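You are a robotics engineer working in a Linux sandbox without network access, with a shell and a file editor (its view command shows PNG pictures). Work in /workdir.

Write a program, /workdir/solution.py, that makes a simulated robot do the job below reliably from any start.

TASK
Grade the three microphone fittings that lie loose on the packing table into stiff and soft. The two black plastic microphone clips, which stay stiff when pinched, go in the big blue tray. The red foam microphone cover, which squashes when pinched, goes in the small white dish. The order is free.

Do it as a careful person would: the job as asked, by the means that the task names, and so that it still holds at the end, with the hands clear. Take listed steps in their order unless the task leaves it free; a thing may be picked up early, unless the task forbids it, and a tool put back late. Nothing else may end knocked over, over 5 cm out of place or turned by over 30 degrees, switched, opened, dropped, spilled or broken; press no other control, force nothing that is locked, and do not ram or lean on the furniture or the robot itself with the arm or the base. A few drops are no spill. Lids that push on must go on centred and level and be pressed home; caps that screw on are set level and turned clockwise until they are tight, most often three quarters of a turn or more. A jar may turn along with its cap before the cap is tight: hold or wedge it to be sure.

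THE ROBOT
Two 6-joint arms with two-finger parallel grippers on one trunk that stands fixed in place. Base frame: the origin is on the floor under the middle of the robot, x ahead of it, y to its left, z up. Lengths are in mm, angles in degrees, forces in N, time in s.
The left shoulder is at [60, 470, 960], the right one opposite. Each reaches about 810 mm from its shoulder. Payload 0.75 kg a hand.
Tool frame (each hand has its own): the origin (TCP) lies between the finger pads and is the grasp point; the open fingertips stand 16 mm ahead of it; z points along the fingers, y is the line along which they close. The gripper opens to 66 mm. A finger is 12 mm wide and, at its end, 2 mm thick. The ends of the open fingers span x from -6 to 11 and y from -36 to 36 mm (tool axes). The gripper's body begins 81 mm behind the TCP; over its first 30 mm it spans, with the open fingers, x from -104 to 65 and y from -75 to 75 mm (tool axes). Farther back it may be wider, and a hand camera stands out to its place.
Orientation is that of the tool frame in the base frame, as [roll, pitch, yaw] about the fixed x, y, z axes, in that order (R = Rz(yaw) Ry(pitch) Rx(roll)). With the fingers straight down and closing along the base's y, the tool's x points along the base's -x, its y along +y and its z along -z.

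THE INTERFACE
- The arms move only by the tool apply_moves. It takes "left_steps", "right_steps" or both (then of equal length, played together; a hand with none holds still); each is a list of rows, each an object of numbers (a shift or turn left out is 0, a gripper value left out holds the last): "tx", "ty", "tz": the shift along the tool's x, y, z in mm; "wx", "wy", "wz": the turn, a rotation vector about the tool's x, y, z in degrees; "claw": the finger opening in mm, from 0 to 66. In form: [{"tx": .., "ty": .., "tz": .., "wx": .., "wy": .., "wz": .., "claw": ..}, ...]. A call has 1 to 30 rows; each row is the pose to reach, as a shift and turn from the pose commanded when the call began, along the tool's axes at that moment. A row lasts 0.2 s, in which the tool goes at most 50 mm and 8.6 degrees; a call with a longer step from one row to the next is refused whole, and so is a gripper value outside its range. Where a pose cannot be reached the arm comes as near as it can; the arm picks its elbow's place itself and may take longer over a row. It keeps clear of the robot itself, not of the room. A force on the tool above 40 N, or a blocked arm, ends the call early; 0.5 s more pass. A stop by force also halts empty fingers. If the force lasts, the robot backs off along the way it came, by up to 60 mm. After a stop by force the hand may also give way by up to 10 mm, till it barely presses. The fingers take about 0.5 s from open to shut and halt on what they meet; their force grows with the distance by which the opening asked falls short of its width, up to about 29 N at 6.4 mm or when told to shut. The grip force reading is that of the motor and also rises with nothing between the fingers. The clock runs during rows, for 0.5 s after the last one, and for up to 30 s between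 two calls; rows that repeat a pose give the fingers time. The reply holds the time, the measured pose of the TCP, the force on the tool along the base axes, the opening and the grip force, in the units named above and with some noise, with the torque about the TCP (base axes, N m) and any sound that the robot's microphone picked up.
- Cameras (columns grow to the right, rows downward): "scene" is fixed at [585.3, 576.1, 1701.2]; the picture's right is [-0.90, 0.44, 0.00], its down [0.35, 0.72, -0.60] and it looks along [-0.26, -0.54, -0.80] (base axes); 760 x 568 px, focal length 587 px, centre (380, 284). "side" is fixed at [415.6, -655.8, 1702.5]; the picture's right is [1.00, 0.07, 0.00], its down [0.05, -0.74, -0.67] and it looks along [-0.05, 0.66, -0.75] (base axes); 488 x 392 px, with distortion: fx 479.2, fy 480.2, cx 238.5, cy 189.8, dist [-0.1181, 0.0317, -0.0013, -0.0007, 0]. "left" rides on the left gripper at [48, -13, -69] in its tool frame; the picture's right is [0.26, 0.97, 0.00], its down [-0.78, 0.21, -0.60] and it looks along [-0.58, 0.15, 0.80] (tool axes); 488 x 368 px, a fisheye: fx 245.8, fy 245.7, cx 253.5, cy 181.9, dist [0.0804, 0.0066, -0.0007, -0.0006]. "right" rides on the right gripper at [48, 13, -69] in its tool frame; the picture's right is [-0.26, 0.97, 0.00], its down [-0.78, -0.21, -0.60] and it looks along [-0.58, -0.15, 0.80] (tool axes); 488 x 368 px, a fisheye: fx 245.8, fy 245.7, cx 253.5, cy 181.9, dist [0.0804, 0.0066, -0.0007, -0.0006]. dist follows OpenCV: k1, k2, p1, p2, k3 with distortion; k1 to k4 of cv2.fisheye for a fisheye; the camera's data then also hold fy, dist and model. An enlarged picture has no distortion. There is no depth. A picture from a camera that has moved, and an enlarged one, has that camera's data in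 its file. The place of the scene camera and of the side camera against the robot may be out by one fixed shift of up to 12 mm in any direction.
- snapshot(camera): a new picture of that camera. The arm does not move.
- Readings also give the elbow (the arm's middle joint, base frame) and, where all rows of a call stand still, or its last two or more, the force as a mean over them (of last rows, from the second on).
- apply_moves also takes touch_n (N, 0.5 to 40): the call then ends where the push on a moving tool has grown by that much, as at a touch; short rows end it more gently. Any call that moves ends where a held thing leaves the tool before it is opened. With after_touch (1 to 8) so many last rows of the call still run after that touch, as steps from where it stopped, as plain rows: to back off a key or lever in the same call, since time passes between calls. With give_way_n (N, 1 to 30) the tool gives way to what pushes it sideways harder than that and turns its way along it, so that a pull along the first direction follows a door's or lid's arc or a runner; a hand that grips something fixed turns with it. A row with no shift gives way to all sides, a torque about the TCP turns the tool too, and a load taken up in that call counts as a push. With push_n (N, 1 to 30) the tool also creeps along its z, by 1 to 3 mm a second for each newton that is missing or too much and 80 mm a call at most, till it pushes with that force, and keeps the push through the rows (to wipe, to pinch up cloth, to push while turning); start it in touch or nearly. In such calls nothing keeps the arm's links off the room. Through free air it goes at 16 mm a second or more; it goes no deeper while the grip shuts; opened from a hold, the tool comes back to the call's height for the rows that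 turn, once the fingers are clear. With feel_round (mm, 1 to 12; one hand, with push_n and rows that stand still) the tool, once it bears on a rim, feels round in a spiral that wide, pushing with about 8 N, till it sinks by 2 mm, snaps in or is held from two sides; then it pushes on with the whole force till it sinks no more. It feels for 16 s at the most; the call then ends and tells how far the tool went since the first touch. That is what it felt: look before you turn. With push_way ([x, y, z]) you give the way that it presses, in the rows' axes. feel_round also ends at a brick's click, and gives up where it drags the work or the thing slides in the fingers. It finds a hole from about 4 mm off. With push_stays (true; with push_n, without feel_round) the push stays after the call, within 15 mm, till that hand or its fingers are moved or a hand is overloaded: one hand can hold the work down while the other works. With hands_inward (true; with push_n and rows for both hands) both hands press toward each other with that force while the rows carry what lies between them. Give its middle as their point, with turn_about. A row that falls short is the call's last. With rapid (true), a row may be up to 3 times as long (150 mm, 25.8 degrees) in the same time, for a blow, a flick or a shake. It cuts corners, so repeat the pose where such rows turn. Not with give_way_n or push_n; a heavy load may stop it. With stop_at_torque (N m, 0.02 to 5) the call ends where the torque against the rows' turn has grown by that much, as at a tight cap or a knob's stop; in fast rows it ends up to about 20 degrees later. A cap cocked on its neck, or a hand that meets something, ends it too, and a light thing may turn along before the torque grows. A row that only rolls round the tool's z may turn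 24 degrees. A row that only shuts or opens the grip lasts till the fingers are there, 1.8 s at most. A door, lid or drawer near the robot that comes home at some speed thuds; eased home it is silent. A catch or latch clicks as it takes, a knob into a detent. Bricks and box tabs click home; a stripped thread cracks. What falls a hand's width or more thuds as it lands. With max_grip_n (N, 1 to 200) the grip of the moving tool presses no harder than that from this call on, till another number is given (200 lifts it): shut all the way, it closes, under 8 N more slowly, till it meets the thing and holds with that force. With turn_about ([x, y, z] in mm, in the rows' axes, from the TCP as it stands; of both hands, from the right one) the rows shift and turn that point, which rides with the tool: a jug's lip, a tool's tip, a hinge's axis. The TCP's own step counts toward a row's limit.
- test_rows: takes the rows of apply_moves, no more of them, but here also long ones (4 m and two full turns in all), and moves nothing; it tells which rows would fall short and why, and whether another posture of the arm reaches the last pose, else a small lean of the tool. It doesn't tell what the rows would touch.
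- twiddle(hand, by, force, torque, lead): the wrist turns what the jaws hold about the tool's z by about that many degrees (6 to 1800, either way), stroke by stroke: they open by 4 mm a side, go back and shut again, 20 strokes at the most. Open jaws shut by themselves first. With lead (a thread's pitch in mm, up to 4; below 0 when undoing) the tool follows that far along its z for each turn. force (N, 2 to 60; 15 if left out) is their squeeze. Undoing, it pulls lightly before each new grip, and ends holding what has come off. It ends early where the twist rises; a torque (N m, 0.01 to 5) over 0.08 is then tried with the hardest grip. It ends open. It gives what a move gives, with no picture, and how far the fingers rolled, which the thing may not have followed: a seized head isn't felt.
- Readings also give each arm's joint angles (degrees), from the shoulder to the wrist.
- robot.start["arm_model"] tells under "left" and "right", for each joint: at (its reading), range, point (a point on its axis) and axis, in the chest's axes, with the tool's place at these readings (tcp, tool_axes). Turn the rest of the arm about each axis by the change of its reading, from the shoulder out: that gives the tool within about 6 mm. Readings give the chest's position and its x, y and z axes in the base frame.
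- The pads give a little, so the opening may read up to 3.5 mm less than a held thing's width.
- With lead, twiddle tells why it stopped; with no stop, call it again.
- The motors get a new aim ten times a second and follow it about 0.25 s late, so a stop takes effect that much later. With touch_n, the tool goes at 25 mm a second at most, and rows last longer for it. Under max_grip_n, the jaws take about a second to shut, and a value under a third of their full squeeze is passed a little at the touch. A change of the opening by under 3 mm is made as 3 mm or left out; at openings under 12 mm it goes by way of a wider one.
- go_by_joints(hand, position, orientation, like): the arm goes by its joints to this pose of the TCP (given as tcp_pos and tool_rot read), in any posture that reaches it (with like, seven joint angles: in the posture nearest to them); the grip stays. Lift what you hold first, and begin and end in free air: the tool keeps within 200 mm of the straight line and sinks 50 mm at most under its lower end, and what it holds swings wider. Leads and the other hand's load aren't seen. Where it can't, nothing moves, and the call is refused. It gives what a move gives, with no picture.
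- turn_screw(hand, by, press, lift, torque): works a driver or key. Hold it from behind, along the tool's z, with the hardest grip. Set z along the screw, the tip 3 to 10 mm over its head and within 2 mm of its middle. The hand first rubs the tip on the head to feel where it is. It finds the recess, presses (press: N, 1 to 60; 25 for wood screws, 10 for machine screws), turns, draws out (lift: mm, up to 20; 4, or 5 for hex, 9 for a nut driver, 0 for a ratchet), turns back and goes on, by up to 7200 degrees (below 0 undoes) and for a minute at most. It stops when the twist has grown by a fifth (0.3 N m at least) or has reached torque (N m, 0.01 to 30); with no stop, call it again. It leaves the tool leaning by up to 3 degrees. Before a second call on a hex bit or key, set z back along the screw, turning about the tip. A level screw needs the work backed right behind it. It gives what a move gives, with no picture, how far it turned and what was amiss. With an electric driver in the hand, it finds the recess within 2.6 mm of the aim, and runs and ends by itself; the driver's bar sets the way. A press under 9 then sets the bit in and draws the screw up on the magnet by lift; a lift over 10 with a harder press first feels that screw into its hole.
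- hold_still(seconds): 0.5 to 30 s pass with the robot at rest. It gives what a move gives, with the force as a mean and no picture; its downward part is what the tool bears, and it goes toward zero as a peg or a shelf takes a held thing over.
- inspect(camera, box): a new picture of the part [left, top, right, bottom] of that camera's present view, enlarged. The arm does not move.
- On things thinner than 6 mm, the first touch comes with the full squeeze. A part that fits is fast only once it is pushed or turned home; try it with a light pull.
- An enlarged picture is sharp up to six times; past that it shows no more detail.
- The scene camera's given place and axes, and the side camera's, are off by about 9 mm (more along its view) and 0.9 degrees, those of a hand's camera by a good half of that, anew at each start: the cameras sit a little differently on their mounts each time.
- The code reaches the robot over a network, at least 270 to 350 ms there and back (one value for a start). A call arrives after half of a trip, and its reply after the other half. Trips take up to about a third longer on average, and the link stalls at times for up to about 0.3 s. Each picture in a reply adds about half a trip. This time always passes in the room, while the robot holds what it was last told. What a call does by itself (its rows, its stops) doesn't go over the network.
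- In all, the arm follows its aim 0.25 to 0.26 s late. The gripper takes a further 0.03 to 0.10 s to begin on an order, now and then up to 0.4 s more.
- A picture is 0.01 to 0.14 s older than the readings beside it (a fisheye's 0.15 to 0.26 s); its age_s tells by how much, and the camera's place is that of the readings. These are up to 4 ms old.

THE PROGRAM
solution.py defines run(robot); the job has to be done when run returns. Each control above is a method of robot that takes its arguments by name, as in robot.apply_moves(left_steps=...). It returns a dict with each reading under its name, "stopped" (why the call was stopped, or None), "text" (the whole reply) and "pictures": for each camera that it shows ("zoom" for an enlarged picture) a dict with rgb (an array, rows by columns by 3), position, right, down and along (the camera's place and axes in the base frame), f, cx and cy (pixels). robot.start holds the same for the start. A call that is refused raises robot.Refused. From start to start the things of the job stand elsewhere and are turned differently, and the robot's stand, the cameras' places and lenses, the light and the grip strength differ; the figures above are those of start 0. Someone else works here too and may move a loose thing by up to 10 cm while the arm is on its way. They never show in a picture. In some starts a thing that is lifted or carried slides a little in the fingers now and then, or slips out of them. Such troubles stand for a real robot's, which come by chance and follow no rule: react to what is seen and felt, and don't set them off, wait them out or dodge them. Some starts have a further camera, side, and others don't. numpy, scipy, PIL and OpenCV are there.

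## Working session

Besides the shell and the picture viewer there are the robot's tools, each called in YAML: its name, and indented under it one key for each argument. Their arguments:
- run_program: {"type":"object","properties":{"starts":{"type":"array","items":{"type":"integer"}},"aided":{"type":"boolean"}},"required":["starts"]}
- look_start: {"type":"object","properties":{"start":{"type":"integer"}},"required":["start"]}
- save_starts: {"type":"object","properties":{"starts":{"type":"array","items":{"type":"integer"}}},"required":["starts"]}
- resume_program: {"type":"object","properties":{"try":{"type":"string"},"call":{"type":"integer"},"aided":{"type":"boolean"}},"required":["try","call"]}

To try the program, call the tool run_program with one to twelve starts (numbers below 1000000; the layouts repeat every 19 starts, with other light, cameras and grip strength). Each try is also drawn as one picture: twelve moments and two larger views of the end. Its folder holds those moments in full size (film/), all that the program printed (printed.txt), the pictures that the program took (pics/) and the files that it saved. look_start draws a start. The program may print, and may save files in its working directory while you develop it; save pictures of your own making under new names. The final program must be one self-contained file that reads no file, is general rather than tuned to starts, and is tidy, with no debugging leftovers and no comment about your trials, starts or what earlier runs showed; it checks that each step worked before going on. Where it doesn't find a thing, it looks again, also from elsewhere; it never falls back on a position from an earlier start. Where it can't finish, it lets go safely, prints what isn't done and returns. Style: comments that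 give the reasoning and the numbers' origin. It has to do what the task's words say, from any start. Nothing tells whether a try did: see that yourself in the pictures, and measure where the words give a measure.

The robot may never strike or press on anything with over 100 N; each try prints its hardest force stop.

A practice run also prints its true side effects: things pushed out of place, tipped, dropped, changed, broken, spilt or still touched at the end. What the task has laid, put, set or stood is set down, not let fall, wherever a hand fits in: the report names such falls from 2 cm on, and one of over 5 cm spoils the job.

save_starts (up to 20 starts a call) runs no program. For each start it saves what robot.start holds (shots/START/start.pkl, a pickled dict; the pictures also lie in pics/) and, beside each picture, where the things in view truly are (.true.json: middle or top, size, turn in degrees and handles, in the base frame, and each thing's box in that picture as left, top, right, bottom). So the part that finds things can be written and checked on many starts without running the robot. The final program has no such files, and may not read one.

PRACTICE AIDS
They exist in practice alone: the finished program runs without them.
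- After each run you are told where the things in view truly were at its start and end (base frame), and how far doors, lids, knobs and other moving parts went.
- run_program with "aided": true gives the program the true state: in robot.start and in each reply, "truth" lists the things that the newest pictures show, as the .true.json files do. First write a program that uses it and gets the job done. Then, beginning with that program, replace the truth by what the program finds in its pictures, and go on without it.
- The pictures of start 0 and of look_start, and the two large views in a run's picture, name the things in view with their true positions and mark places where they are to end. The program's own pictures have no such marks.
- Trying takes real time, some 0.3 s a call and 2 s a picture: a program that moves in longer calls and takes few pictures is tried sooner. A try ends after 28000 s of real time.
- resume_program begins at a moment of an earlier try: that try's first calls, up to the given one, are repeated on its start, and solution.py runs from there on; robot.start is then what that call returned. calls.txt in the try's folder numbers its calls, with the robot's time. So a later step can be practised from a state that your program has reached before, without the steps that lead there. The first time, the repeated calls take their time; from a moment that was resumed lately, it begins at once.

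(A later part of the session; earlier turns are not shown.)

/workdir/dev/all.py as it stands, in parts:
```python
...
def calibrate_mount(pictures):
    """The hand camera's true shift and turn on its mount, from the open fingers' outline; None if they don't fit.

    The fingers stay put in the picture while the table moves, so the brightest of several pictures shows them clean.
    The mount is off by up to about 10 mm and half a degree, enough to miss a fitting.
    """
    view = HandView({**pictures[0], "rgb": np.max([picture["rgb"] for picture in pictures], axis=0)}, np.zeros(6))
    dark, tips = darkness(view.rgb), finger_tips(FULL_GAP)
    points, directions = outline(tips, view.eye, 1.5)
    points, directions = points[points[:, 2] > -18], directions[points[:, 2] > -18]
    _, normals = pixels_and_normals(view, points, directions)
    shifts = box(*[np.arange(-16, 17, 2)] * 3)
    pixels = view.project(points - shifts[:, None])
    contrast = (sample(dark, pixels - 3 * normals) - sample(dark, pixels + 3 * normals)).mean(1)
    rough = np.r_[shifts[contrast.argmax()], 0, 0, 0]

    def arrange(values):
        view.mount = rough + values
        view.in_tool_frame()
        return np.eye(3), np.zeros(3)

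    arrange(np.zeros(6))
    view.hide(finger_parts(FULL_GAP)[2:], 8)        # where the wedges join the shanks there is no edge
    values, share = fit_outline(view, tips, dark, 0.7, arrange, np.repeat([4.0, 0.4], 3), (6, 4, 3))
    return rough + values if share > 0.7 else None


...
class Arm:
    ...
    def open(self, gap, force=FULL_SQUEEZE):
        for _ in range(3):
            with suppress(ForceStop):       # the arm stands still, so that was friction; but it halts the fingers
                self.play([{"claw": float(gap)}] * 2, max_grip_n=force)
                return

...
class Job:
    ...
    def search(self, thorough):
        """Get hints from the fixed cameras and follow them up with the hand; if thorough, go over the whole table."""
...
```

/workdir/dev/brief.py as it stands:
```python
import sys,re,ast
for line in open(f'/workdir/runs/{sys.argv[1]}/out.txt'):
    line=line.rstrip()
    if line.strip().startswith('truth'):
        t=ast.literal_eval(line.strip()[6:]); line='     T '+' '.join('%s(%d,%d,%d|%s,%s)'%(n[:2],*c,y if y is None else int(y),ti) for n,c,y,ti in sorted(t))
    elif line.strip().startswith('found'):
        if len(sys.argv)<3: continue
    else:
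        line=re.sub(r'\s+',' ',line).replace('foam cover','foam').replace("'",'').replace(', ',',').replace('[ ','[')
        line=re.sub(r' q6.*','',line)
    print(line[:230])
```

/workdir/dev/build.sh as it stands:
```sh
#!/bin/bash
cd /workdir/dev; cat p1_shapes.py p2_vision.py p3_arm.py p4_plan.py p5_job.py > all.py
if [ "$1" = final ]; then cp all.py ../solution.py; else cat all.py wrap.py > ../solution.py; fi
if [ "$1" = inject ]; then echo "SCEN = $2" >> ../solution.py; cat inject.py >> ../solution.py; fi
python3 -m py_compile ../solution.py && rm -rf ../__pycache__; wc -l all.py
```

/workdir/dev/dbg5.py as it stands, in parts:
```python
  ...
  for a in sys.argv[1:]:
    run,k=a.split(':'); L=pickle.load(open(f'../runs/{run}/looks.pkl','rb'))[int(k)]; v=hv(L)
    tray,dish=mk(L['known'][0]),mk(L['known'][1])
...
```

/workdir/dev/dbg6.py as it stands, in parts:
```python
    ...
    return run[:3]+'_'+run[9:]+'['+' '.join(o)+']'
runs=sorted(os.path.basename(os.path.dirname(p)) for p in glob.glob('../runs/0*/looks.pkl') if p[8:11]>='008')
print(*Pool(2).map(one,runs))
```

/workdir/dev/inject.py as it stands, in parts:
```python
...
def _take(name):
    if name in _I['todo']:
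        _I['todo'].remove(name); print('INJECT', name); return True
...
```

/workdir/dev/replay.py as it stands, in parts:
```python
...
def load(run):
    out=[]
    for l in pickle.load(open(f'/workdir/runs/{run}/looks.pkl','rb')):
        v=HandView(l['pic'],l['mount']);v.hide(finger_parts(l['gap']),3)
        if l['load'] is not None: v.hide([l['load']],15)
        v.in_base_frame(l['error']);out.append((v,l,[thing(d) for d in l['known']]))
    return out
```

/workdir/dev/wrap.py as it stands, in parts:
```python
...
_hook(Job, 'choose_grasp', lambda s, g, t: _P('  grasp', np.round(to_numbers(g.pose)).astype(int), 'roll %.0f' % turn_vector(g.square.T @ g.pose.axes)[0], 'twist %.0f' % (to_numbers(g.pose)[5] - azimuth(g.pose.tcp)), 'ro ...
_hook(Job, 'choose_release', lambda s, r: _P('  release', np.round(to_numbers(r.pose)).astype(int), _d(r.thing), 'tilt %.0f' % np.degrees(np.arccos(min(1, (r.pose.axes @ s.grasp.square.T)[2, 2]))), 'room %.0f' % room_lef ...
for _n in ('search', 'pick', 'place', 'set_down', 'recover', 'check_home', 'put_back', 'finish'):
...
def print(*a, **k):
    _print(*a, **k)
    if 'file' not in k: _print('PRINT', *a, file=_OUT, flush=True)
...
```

```bash
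cd /workdir/dev; python3 - <<'EOF'
import glob,re
import numpy as np
rows=[]
for f in sorted(glob.glob('../runs/0*/out.txt')):
    if not '009'<=f[8:11] or f[8:11]=='012': continue
    L=open(f).read().split('\n'); n=0
    for i,l in enumerate(L):
        m=re.search(r'glide .* D (\d+) .* F (\d+)',l)
        if m and int(m[1])<700: rows.append((int(m[1]),int(m[2])))
        if 'STOP' in l:
            prev=[x for x in L[:i] if 'glide' in x][-1]; nxt=[x for x in L[i:] if 'glide' in x][:1]
            g=lambda x:re.sub(r'\s+',' ',x.split('[')[1].split(']')[0])+' D'+re.search(r'D (\d+)',x)[1]
            print(f[8:-8],g(prev),'->',nxt and g(nxt[0]))
r=np.array(rows)
for a,b in ((400,540),(540,560),(560,570),(570,580),(580,586),(586,593)):
    s=r[(r[:,0]>=a)&(r[:,0]<b),1]; print(a,b,len(s),np.percentile(s,[50,90,99]).round())
EOF
```

```text
009_start24 502 -72 906 -30 -20 -56 D594 -> 501 -72 990 -34 -23 -56 D597
009_start24 502 -72 906 -30 -20 -56 D594 -> 501 -72 990 -34 -23 -56 D597
009_start24 428 -80 898 -20 -13 -56 D595 -> 429 -77 969 -23 -16 -56 D596
009_start24 429 -77 969 -23 -16 -56 D596 -> 429 -77 990 -26 -17 -56 D594
010_start121 528 -81 905 -40 -18 -70 D591 -> 527 -81 964 -43 -20 -70 D591
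010_start121 527 -81 964 -43 -20 -70 D591 -> 528 -81 990 -45 -22 -71 D592
010_start144 470 -81 898 -30 -12 -69 D591 -> 472 -83 959 -34 -15 -69 D591
010_start144 470 -81 898 -30 -12 -69 D591 -> 472 -83 959 -34 -15 -69 D591
010_start215 474 -55 961 -20 -25 -34 D591 ->  442 46 1075 -18 -16 -49 D571
011_start43 486 -80 906 -30 -20 -56 D591 -> 485 -81 969 -34 -23 -56 D589
011_start43 486 -80 906 -30 -20 -56 D591 -> 485 -81 969 -34 -23 -56 D589
013_start44 480 -38 961 -22 -18 -50 D591 -> 481 -38 990 -24 -20 -51 D589
013_start45  518 -127 954 -44 -33 -53 D591 ->  518 -127 954 -44 -33 -53 D591
013_start45  518 -127 954 -44 -33 -53 D591 ->  455 -26 1053 -27 -21 -53 D571
013_start49  509 -134 990 -47 -35 -53 D591 ->  511 -132 929 -43 -32 -53 D591
013_start49  511 -132 929 -43 -32 -53 D591 ->  511 -132 990 -47 -35 -53 D590
013_start49  511 -132 929 -43 -32 -53 D591 ->  511 -132 990 -47 -35 -53 D590
013_start49  511 -132 929 -43 -32 -53 D591 ->  511 -132 990 -47 -35 -53 D590
013_start49  525 -124 956 -44 -34 -52 D591 ->  525 -124 956 -44 -34 -52 D591
400 540 538 [ 9. 19. 23.]
540 560 121 [11. 24. 29.]
560 570 60 [22. 28. 29.]
570 580 157 [26. 29. 32.]
580 586 76 [26. 31. 35.]
586 593 325 [20. 33. 37.]
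```

```bash
cd /workdir/dev; cat >> inject.py <<'EOF'
_fh = Job.follow_home
def _f(self):
    if not _take('blind'): _fh(self)
Job.follow_home = _f
EOF
sed -i "s/'room %.0f' % room_left(r.pose.tcp + gripper_points(s.grasp.release_gap) @ r.pose.axes.T, s.others())/'room %.0f' % s.home_of(r.thing.kind).wall_distance(r.pose.tcp + gripper_points(s.grasp.release_gap) @ r.pose.axes.T).min()/" wrap.py
./build.sh inject "['move foam','move dish','blind','drop clip','drop clip']"
```

```text
1237 all.py
```

run_program:
  starts: [41,47,46]
  aided: true

```text
start 41: the program ran to its end; ended at 333 s after 181 calls; force stops 0; side effects: none; picture: runs/014_start41/film.png
truly, at the start (base frame, mm): microphone clip middle [392.0, 131.0, 878.0], turned -129.0 degrees; outgoing mail tray top [470.0, -110.0, 863.0], turned 90.0 degrees; microphone clip middle [507.0, 187.0, 878.0], turned 159.0 degrees; foam windscreen middle [420.0, 220.0, 895.0]; pick dish top [420.0, 360.0, 863.0], turned 90.0 degrees; outgoing mail tray middle [470.0, -110.0, 885.0], turned 90.0 degrees; pick dish middle [420.0, 360.0, 867.0], turned 90.0 degrees; rubber stamp middle [415.0, -330.0, 896.0], turned -90.0 degrees; postal scale tare key middle [657.0, 80.0, 893.0], slid to -0.0 (shut 0.0, open 3.0)
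truly, at the end (base frame, mm): microphone clip middle [478.0, -22.0, 881.0], turned -175.0 degrees; outgoing mail tray top [470.0, -110.0, 863.0], turned 90.0 degrees; microphone clip middle [426.0, -44.0, 881.0], turned 28.0 degrees; foam windscreen middle [416.0, 382.0, 896.0]; pick dish top [420.0, 363.0, 863.0], turned 90.0 degrees; rubber stamp middle [415.0, -430.0, 896.0], turned -90.0 degrees; rubber stamp middle [415.0, -330.0, 896.0], turned -90.0 degrees; pick dish middle [420.0, 363.0, 867.0], turned 90.0 degrees; print transfer middle [385.0, 700.0, 860.0], its own corners [[335.0, 765.0, 860.0], [335.0, 635.0, 860.0], [435.0, 635.0, 860.0], [435.0, 765.0, 860.0]], 100% lying open; sealer timer knob middle [556.0, 628.0, 885.0], turned to 0.0 degrees (shut 0.0, open 270.0); ink pad middle [585.0, -360.0, 868.0], turned -90.0 degrees; sealer arm middle [714.0, 610.0, 992.0], turned to -0.0 degrees (shut 0.0, open 22.0)
truly, parts that move: postal scale tare key slides from 0 (shut) to 3 (open) mm: -0 at the start, -0 to -0 on the way, -0 at the end; sealer timer knob turns from 0 (shut) to 270 (open) degrees: 0 at the start, 0 to 0 on the way, 0 at the end; sealer arm turns from 0 (shut) to 22 (open) degrees: -0 at the start, -0 to -0 on the way, -0 at the end; postal scale power key slides from 0 (shut) to 3 (open) mm: -0 at the start, -0 to -0 on the way, -0 at the end; postage print key slides from 0 (shut) to 3 (open) mm: -0 at the start, -0 to -0 on the way, -0 at the end; scale pan slides from 0 (shut) to 10 (open) mm: 0.6 at the start, 0.6 to 0.6 on the way, 0.6 at the end
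INJECT move foam
Trying again, as the foam cover is no longer where it was.
The foam cover, 60 mm wide, pinches to 9 mm: soft.
INJECT move dish
INJECT blind
The clip, 34 mm wide, pinches to 33 mm: stiff.
INJECT drop clip
Trying again, as it fell.
The clip, 34 mm wide, pinches to 33 mm: stiff.
INJECT drop clip
Trying again, as it fell.
The clip, 34 mm wide, pinches to 33 mm: stiff.
Trying again, as the pinch on the clip ended at 51 mm.
Trying again, as the clip is no longer where it was.
Trying again, as the pinch on the clip ended at 3 mm.
The clip, 34 mm wide, pinches to 34 mm: stiff.
Done: 1 of 1 foam cover(s) in the white dish.
Done: 2 of 2 clip(s) in the blue tray.

start 47: the program ran to its end; ended at 303 s after 163 calls; force stops 0; side effects: none; picture: runs/014_start47/film.png
truly, at the start (base frame, mm): microphone clip middle [315.0, -12.0, 878.0], turned -34.0 degrees; outgoing mail tray top [470.0, -160.0, 863.0], turned 90.0 degrees; microphone clip middle [567.0, 96.0, 878.0], turned -44.0 degrees; foam windscreen middle [420.0, 170.0, 895.0]; pick dish top [420.0, 310.0, 863.0], turned 90.0 degrees; pick dish middle [420.0, 310.0, 867.0], turned 90.0 degrees; outgoing mail tray middle [470.0, -160.0, 885.0], turned 90.0 degrees; postal scale power key middle [657.0, 190.0, 893.0], slid to -0.0 (shut 0.0, open 3.0); rubber stamp middle [415.0, -380.0, 896.0], turned -90.0 degrees; postal scale tare key middle [657.0, 30.0, 893.0], slid to -0.0 (shut 0.0, open 3.0); sealer timer knob middle [556.0, 578.0, 885.0], turned to 0.0 degrees (shut 0.0, open 270.0)
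truly, at the end (base frame, mm): microphone clip middle [496.0, -73.0, 879.0], turned -70.0 degrees; outgoing mail tray top [469.0, -163.0, 863.0], turned 89.0 degrees; microphone clip middle [423.0, -80.0, 879.0], turned -87.0 degrees; foam windscreen middle [424.0, 315.0, 898.0]; pick dish top [420.0, 313.0, 863.0], turned 90.0 degrees; rubber stamp middle [415.0, -480.0, 896.0], turned -90.0 degrees; rubber stamp middle [415.0, -380.0, 896.0], turned -90.0 degrees; print transfer middle [385.0, 650.0, 860.0], its own corners [[335.0, 715.0, 860.0], [335.0, 585.0, 860.0], [435.0, 585.0, 860.0], [435.0, 715.0, 860.0]], 100% lying open; sealer timer knob middle [556.0, 578.0, 885.0], turned to 0.0 degrees (shut 0.0, open 270.0); pick dish middle [420.0, 313.0, 867.0], turned 90.0 degrees; ink pad middle [585.0, -410.0, 868.0], turned -90.0 degrees; outgoing mail tray middle [469.0, -163.0, 885.0], turned 89.0 degrees; sealer arm middle [714.0, 560.0, 992.0], turned to -0.0 degrees (shut 0.0, open 22.0)
truly, parts that move: postal scale power key slides from 0 (shut) to 3 (open) mm: -0 at the start, -0 to -0 on the way, -0 at the end; postal scale tare key slides from 0 (shut) to 3 (open) mm: -0 at the start, -0 to -0 on the way, -0 at the end; sealer timer knob turns from 0 (shut) to 270 (open) degrees: 0 at the start, 0 to 0 on the way, 0 at the end; sealer arm turns from 0 (shut) to 22 (open) degrees: -0 at the start, -0 to -0 on the way, -0 at the end; postage print key slides from 0 (shut) to 3 (open) mm: -0 at the start, -0 to -0 on the way, -0 at the end; scale pan slides from 0 (shut) to 10 (open) mm: 0.6 at the start, 0.6 to 0.6 on the way, 0.6 at the end
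INJECT move foam
The foam cover, 60 mm wide, pinches to 7 mm: soft.
INJECT move dish
INJECT blind
The foam cover, 60 mm wide, pinches to 8 mm: soft.
The clip, 34 mm wide, pinches to 33 mm: stiff.
INJECT drop clip
Trying again, as it fell.
The clip, 34 mm wide, pinches to 35 mm: stiff.
INJECT drop clip
Trying again, as it fell.
Trying again, as the fingers cannot get at the clip.
Trying again, as the fingers cannot get at the clip.
The clip, 39 mm wide, pinches to 39 mm: stiff.
The clip, 39 mm wide, pinches to 40 mm: stiff.
Done: 1 of 1 foam cover(s) in the white dish.
Done: 2 of 2 clip(s) in the blue tray.

start 46: the program ran to its end; ended at 275 s after 141 calls; force stops 0; side effects: none; picture: runs/014_start46/film.png
truly, at the start (base frame, mm): microphone clip middle [325.0, 88.0, 878.0], turned -135.0 degrees; outgoing mail tray top [470.0, -110.0, 863.0], turned 90.0 degrees; microphone clip middle [539.0, 244.0, 878.0], turned -70.0 degrees; foam windscreen middle [420.0, 220.0, 895.0]; pick dish top [420.0, 360.0, 863.0], turned 90.0 degrees; pick dish middle [420.0, 360.0, 867.0], turned 90.0 degrees; outgoing mail tray middle [470.0, -110.0, 885.0], turned 90.0 degrees; rubber stamp middle [415.0, -330.0, 896.0], turned -90.0 degrees; postal scale power key middle [657.0, 240.0, 893.0], slid to -0.0 (shut 0.0, open 3.0); postal scale tare key middle [657.0, 80.0, 893.0], slid to -0.0 (shut 0.0, open 3.0); rubber stamp middle [415.0, -430.0, 896.0], turned -90.0 degrees
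truly, at the end (base frame, mm): microphone clip middle [430.0, -35.0, 879.0], turned 128.0 degrees; outgoing mail tray top [470.0, -110.0, 863.0], turned 90.0 degrees; microphone clip middle [488.0, -30.0, 881.0], turned -171.0 degrees; foam windscreen middle [412.0, 328.0, 898.0]; pick dish top [417.0, 349.0, 863.0], turned 89.0 degrees; rubber stamp middle [415.0, -430.0, 896.0], turned -90.0 degrees; rubber stamp middle [415.0, -330.0, 896.0], turned -90.0 degrees; print transfer middle [385.0, 700.0, 860.0], its own corners [[335.0, 765.0, 860.0], [335.0, 635.0, 860.0], [435.0, 635.0, 860.0], [435.0, 765.0, 860.0]], 100% lying open; pick dish middle [417.0, 349.0, 867.0], turned 89.0 degrees; sealer timer knob middle [556.0, 628.0, 885.0], turned to 0.0 degrees (shut 0.0, open 270.0); ink pad middle [585.0, -360.0, 868.0], turned -90.0 degrees; sealer arm middle [714.0, 610.0, 992.0], turned to -0.0 degrees (shut 0.0, open 22.0)
truly, parts that move: postal scale power key slides from 0 (shut) to 3 (open) mm: -0 at the start, -0 to -0 on the way, -0 at the end; postal scale tare key slides from 0 (shut) to 3 (open) mm: -0 at the start, -0 to -0 on the way, -0 at the end; sealer timer knob turns from 0 (shut) to 270 (open) degrees: 0 at the start, 0 to 0 on the way, 0 at the end; sealer arm turns from 0 (shut) to 22 (open) degrees: -0 at the start, -0 to -0 on the way, -0 at the end; postage print key slides from 0 (shut) to 3 (open) mm: -0 at the start, -0 to -0 on the way, -0 at the end; scale pan slides from 0 (shut) to 10 (open) mm: 0.6 at the start, 0.6 to 0.6 on the way, 0.6 at the end
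INJECT move foam
Trying again, as the foam cover is no longer where it was.
The clip, 34 mm wide, pinches to 33 mm: stiff.
INJECT drop clip
Trying again, as it fell.
The foam cover, 60 mm wide, pinches to 5 mm: soft.
INJECT move dish
INJECT blind
Trying again, as the foam cover sticks in the open fingers.
The clip, 39 mm wide, pinches to 39 mm: stiff.
INJECT drop clip
Trying again, as it fell.
The clip, 34 mm wide, pinches to 33 mm: stiff.
The clip, 39 mm wide, pinches to 39 mm: stiff.
Done: 1 of 1 foam cover(s) in the white dish.
Done: 2 of 2 clip(s) in the blue tray.
```

```bash
cd /workdir/dev; python3 brief.py 014_start41 | awk '/ended at 51/{f=1} {a[NR]=$0} f&&!p{p=NR} END{for(i=p-22;i<p+42;i++)print a[i]}' | sed 's/err \[[^]]*\] ([^)]*) ([^)]*)//; s/(foam[^)]*),//; s/fo([^)]*) //; s/ ou(.*//' | grep -v "glide\|claw\|==" | cut -c1-130
```

```text
LOOK 18 call 101  [(clip,0,486.1,-26.5,-173,0.84),(clip,1,511.2,64.4,100,0.73)]
     T mi(478,-22,881|-175,15) mi(508,64,876|-172,90)
 grasp [519 70 893 -24 -19 6] roll 27 twist 47 room 5
LOOK 19 call 105  [(clip,0,476.0,-27.5,-173,0.0),(clip,1,507.9,61.5,98,0.7)]
     T mi(478,-22,881|-175,15) mi(508,64,876|-172,90)
 grasp [517 67 893 -25 -15 5] roll 27 twist 47 room 6
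LOOK 20 call 108  [(clip,0,477.0,-28.5,-173,0.0),(clip,1,506.6,62.4,99,0.54)]
     T mi(478,-22,881|-175,15) mi(508,64,876|-172,90)
 grasp [515 68 893 -25 -15 6] roll 27 twist 47 room 7
PRINT Trying again,as the pinch on the clip ended at 51 mm.
LOOK 21 call 119  [(clip,1,516.2,65.1,105,0.85),(clip,0,488.1,-29.1,-174,0.71)]
     T mi(478,-22,881|-175,15) mi(511,65,876|-167,90)
 grasp [524 71 893 -27 8 -162] roll -24 twist -121 room 9
LOOK 22 call 124  [(clip,0,477.7,-30.7,-174,0.0),(clip,1,508.4,60.5,103,0.53)]
     T mi(478,-22,881|-175,15) mi(511,65,876|-167,90)
 grasp [516 67 893 -30 8 -163] roll -27 twist -122 room 7
LOOK 23 call 127  [(clip,0,475.0,-28.3,-174,0.0)]
     T mi(478,-22,881|-175,15) mi(511,65,876|-167,90)
PRINT Trying again,as the clip is no longer where it was.
LOOK 24 call 133  [(clip,1,517.0,65.4,105,0.78),(clip,0,489.4,-29.1,-174,0.73)]
     T mi(478,-22,881|-175,15) mi(511,65,876|-167,90)
 grasp [524 72 893 -26 5 -163] roll -24 twist -122 room 9
LOOK 25 call 138  [(clip,0,477.5,-27.9,-174,0.0),(clip,1,509.1,61.6,103,0.55)]
     T mi(478,-22,881|-175,15) mi(511,65,876|-167,90)
 grasp [517 68 893 -30 8 -163] roll -27 twist -122 room 6
LOOK 26 call 141  [(clip,0,474.3,-27.6,-174,0.0),(clip,1,510.5,66.9,103,0.51)]
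     T mi(478,-22,881|-175,15) mi(511,65,876|-167,90)
 grasp [518 73 893 -27 9 -164] roll -24 twist -123 room 10
```

```bash
cd /workdir/dev; cat > dbg8.py <<'EOF'
import glob,os,json
from multiprocessing import Pool
from PIL import Image
src=open('all.py').read().replace("return rough + values if share > 0.7 else None","return rough + values, share")
exec(src); import pickle
cv2.setNumThreads(1)
def one(run):
    j=json.load(open(f'../runs/{run}/pics/000_left.json')); j['rgb']=np.array(Image.open(f'../runs/{run}/pics/000_left.png').convert('RGB'))
    L=pickle.load(open(f'../runs/{run}/looks.pkl','rb'))
    return round(float(calibrate_mount([j,L[0]['pic']])[1]),2)
runs={p.split('/')[2][4:]:p.split('/')[2] for p in sorted(glob.glob('../runs/0*/looks.pkl')) if p[8:11]>='008'}
print(sorted(Pool(2).map(one,runs.values())))
EOF
python3 dbg8.py; awk 'length>120{print FILENAME": "FNR}' p?_*.py; python3 -m pyflakes all.py 2>&1 | head; grep -n "#" all.py | grep -i "score\|read\|seen\|measured\|mishap" | cut -c1-150
```

```text
[0.98, 0.99, 0.99, 0.99, 0.99, 0.99, 0.99, 0.99, 1.0, 1.0, 1.0, 1.0, 1.0, 1.0, 1.0, 1.0, 1.0, 1.0, 1.0, 1.0, 1.0, 1.0, 1.0, 1.0, 1.0, 1.0, 1.0]
python3.13: No module named pyflakes
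21:FARTHEST = 740.0                    # from there to a thing, seen from above, with the tool leaning by 45 degrees
100:# All sizes are measured in enlarged pictures of the things.
204:# The true hand is some millimetres and up to 6 degrees off its reading. Its error is kept as three numbers: how
205:# much higher it is, and its tilt about x and y. The rest needs no estimate, as things are measured from the hand.
264:    # Where the camera is said to sit in the tool frame; the given camera data are the tool's reading times this.
317:        # 1 within a ring's radius of brass, which reads 0.3 and more in yellowness; the table reads under 0.18.
390:    return distinct([thing for thing in found if thing.score > 0.5],     # one thing on each line of sight
580:REACH = 592.0                       # of 606; with a straighter elbow, friction alone reads as 40 N and stops a move
836:EMPTY = 2.5                         # shut on nothing, the gap reads under 1 mm
837:ROUNDS, SEARCHES = 24, 4            # without mishaps the job takes 5 rounds, one of them a search
845:        self.fittings = []          # those on the table or in their homes, as last seen by the hand
913:            if tray.score > 0.75 and view.shows(tray) > (0.15 if old else 0.5):     # good fits score 0.83 and more
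935:                if dish.score > 0.92 and view.shows(dish) > 0.25:       # with a side misplaced it scores less
947:        def credible(thing):        # in plain view a fitting scores over 0.62; less will do where one is expected
1197:            # The cover will hide the small dish, so that is measured first, from nearly where the hand will be.
```

```bash
cd /workdir/dev; ls; cat build.sh; wc -l p*.py; ls ../runs
```

```text
all.py
brief.py
build.sh
dbg1.py
dbg2.py
dbg3.py
dbg4.py
dbg5.py
dbg6.py
dbg7.py
dbg8.py
evalclip.py
evaldish.py
evalfix.py
evalhand.py
evalplan.py
exp_head.py
fing.py
fitdims.py
fitfing.py
fric.py
geo.py
grip.py
inject.py
lay.py
mont.py
p1_shapes.py
p2_vision.py
p3_arm.py
p4_plan.py
p5_job.py
poseerr.py
replay.py
showev.py
showfit.py
showl.py
t1.py
wrap.py
#!/bin/bash
cd /workdir/dev; cat p1_shapes.py p2_vision.py p3_arm.py p4_plan.py p5_job.py > all.py
if [ "$1" = final ]; then cp all.py ../solution.py; else cat all.py wrap.py > ../solution.py; fi
if [ "$1" = inject ]; then echo "SCEN = $2" >> ../solution.py; cat inject.py >> ../solution.py; fi
python3 -m py_compile ../solution.py && rm -rf ../__pycache__; wc -l all.py
  199 p1_shapes.py
  375 p2_vision.py
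  145 p3_arm.py
  103 p4_plan.py
  415 p5_job.py
   67 poseerr.py
 1304 total
002_start0
003_start0
005_start11
005_start2
005_start5
006_start7
007_start0
007_start7
008_start0
008_start1
008_start11
008_start16
008_start4
008_start9
009_start11
009_start16
009_start22
009_start24
009_start29
009_start34
010_start102
010_start121
010_start144
010_start167
010_start180
010_start203
010_start215
010_start239
011_start40
011_start43
011_start47
011_start52
012_start41
012_start44
012_start45
012_start49
013_start41
013_start44
013_start45
013_start49
014_start41
014_start46
014_start47
```

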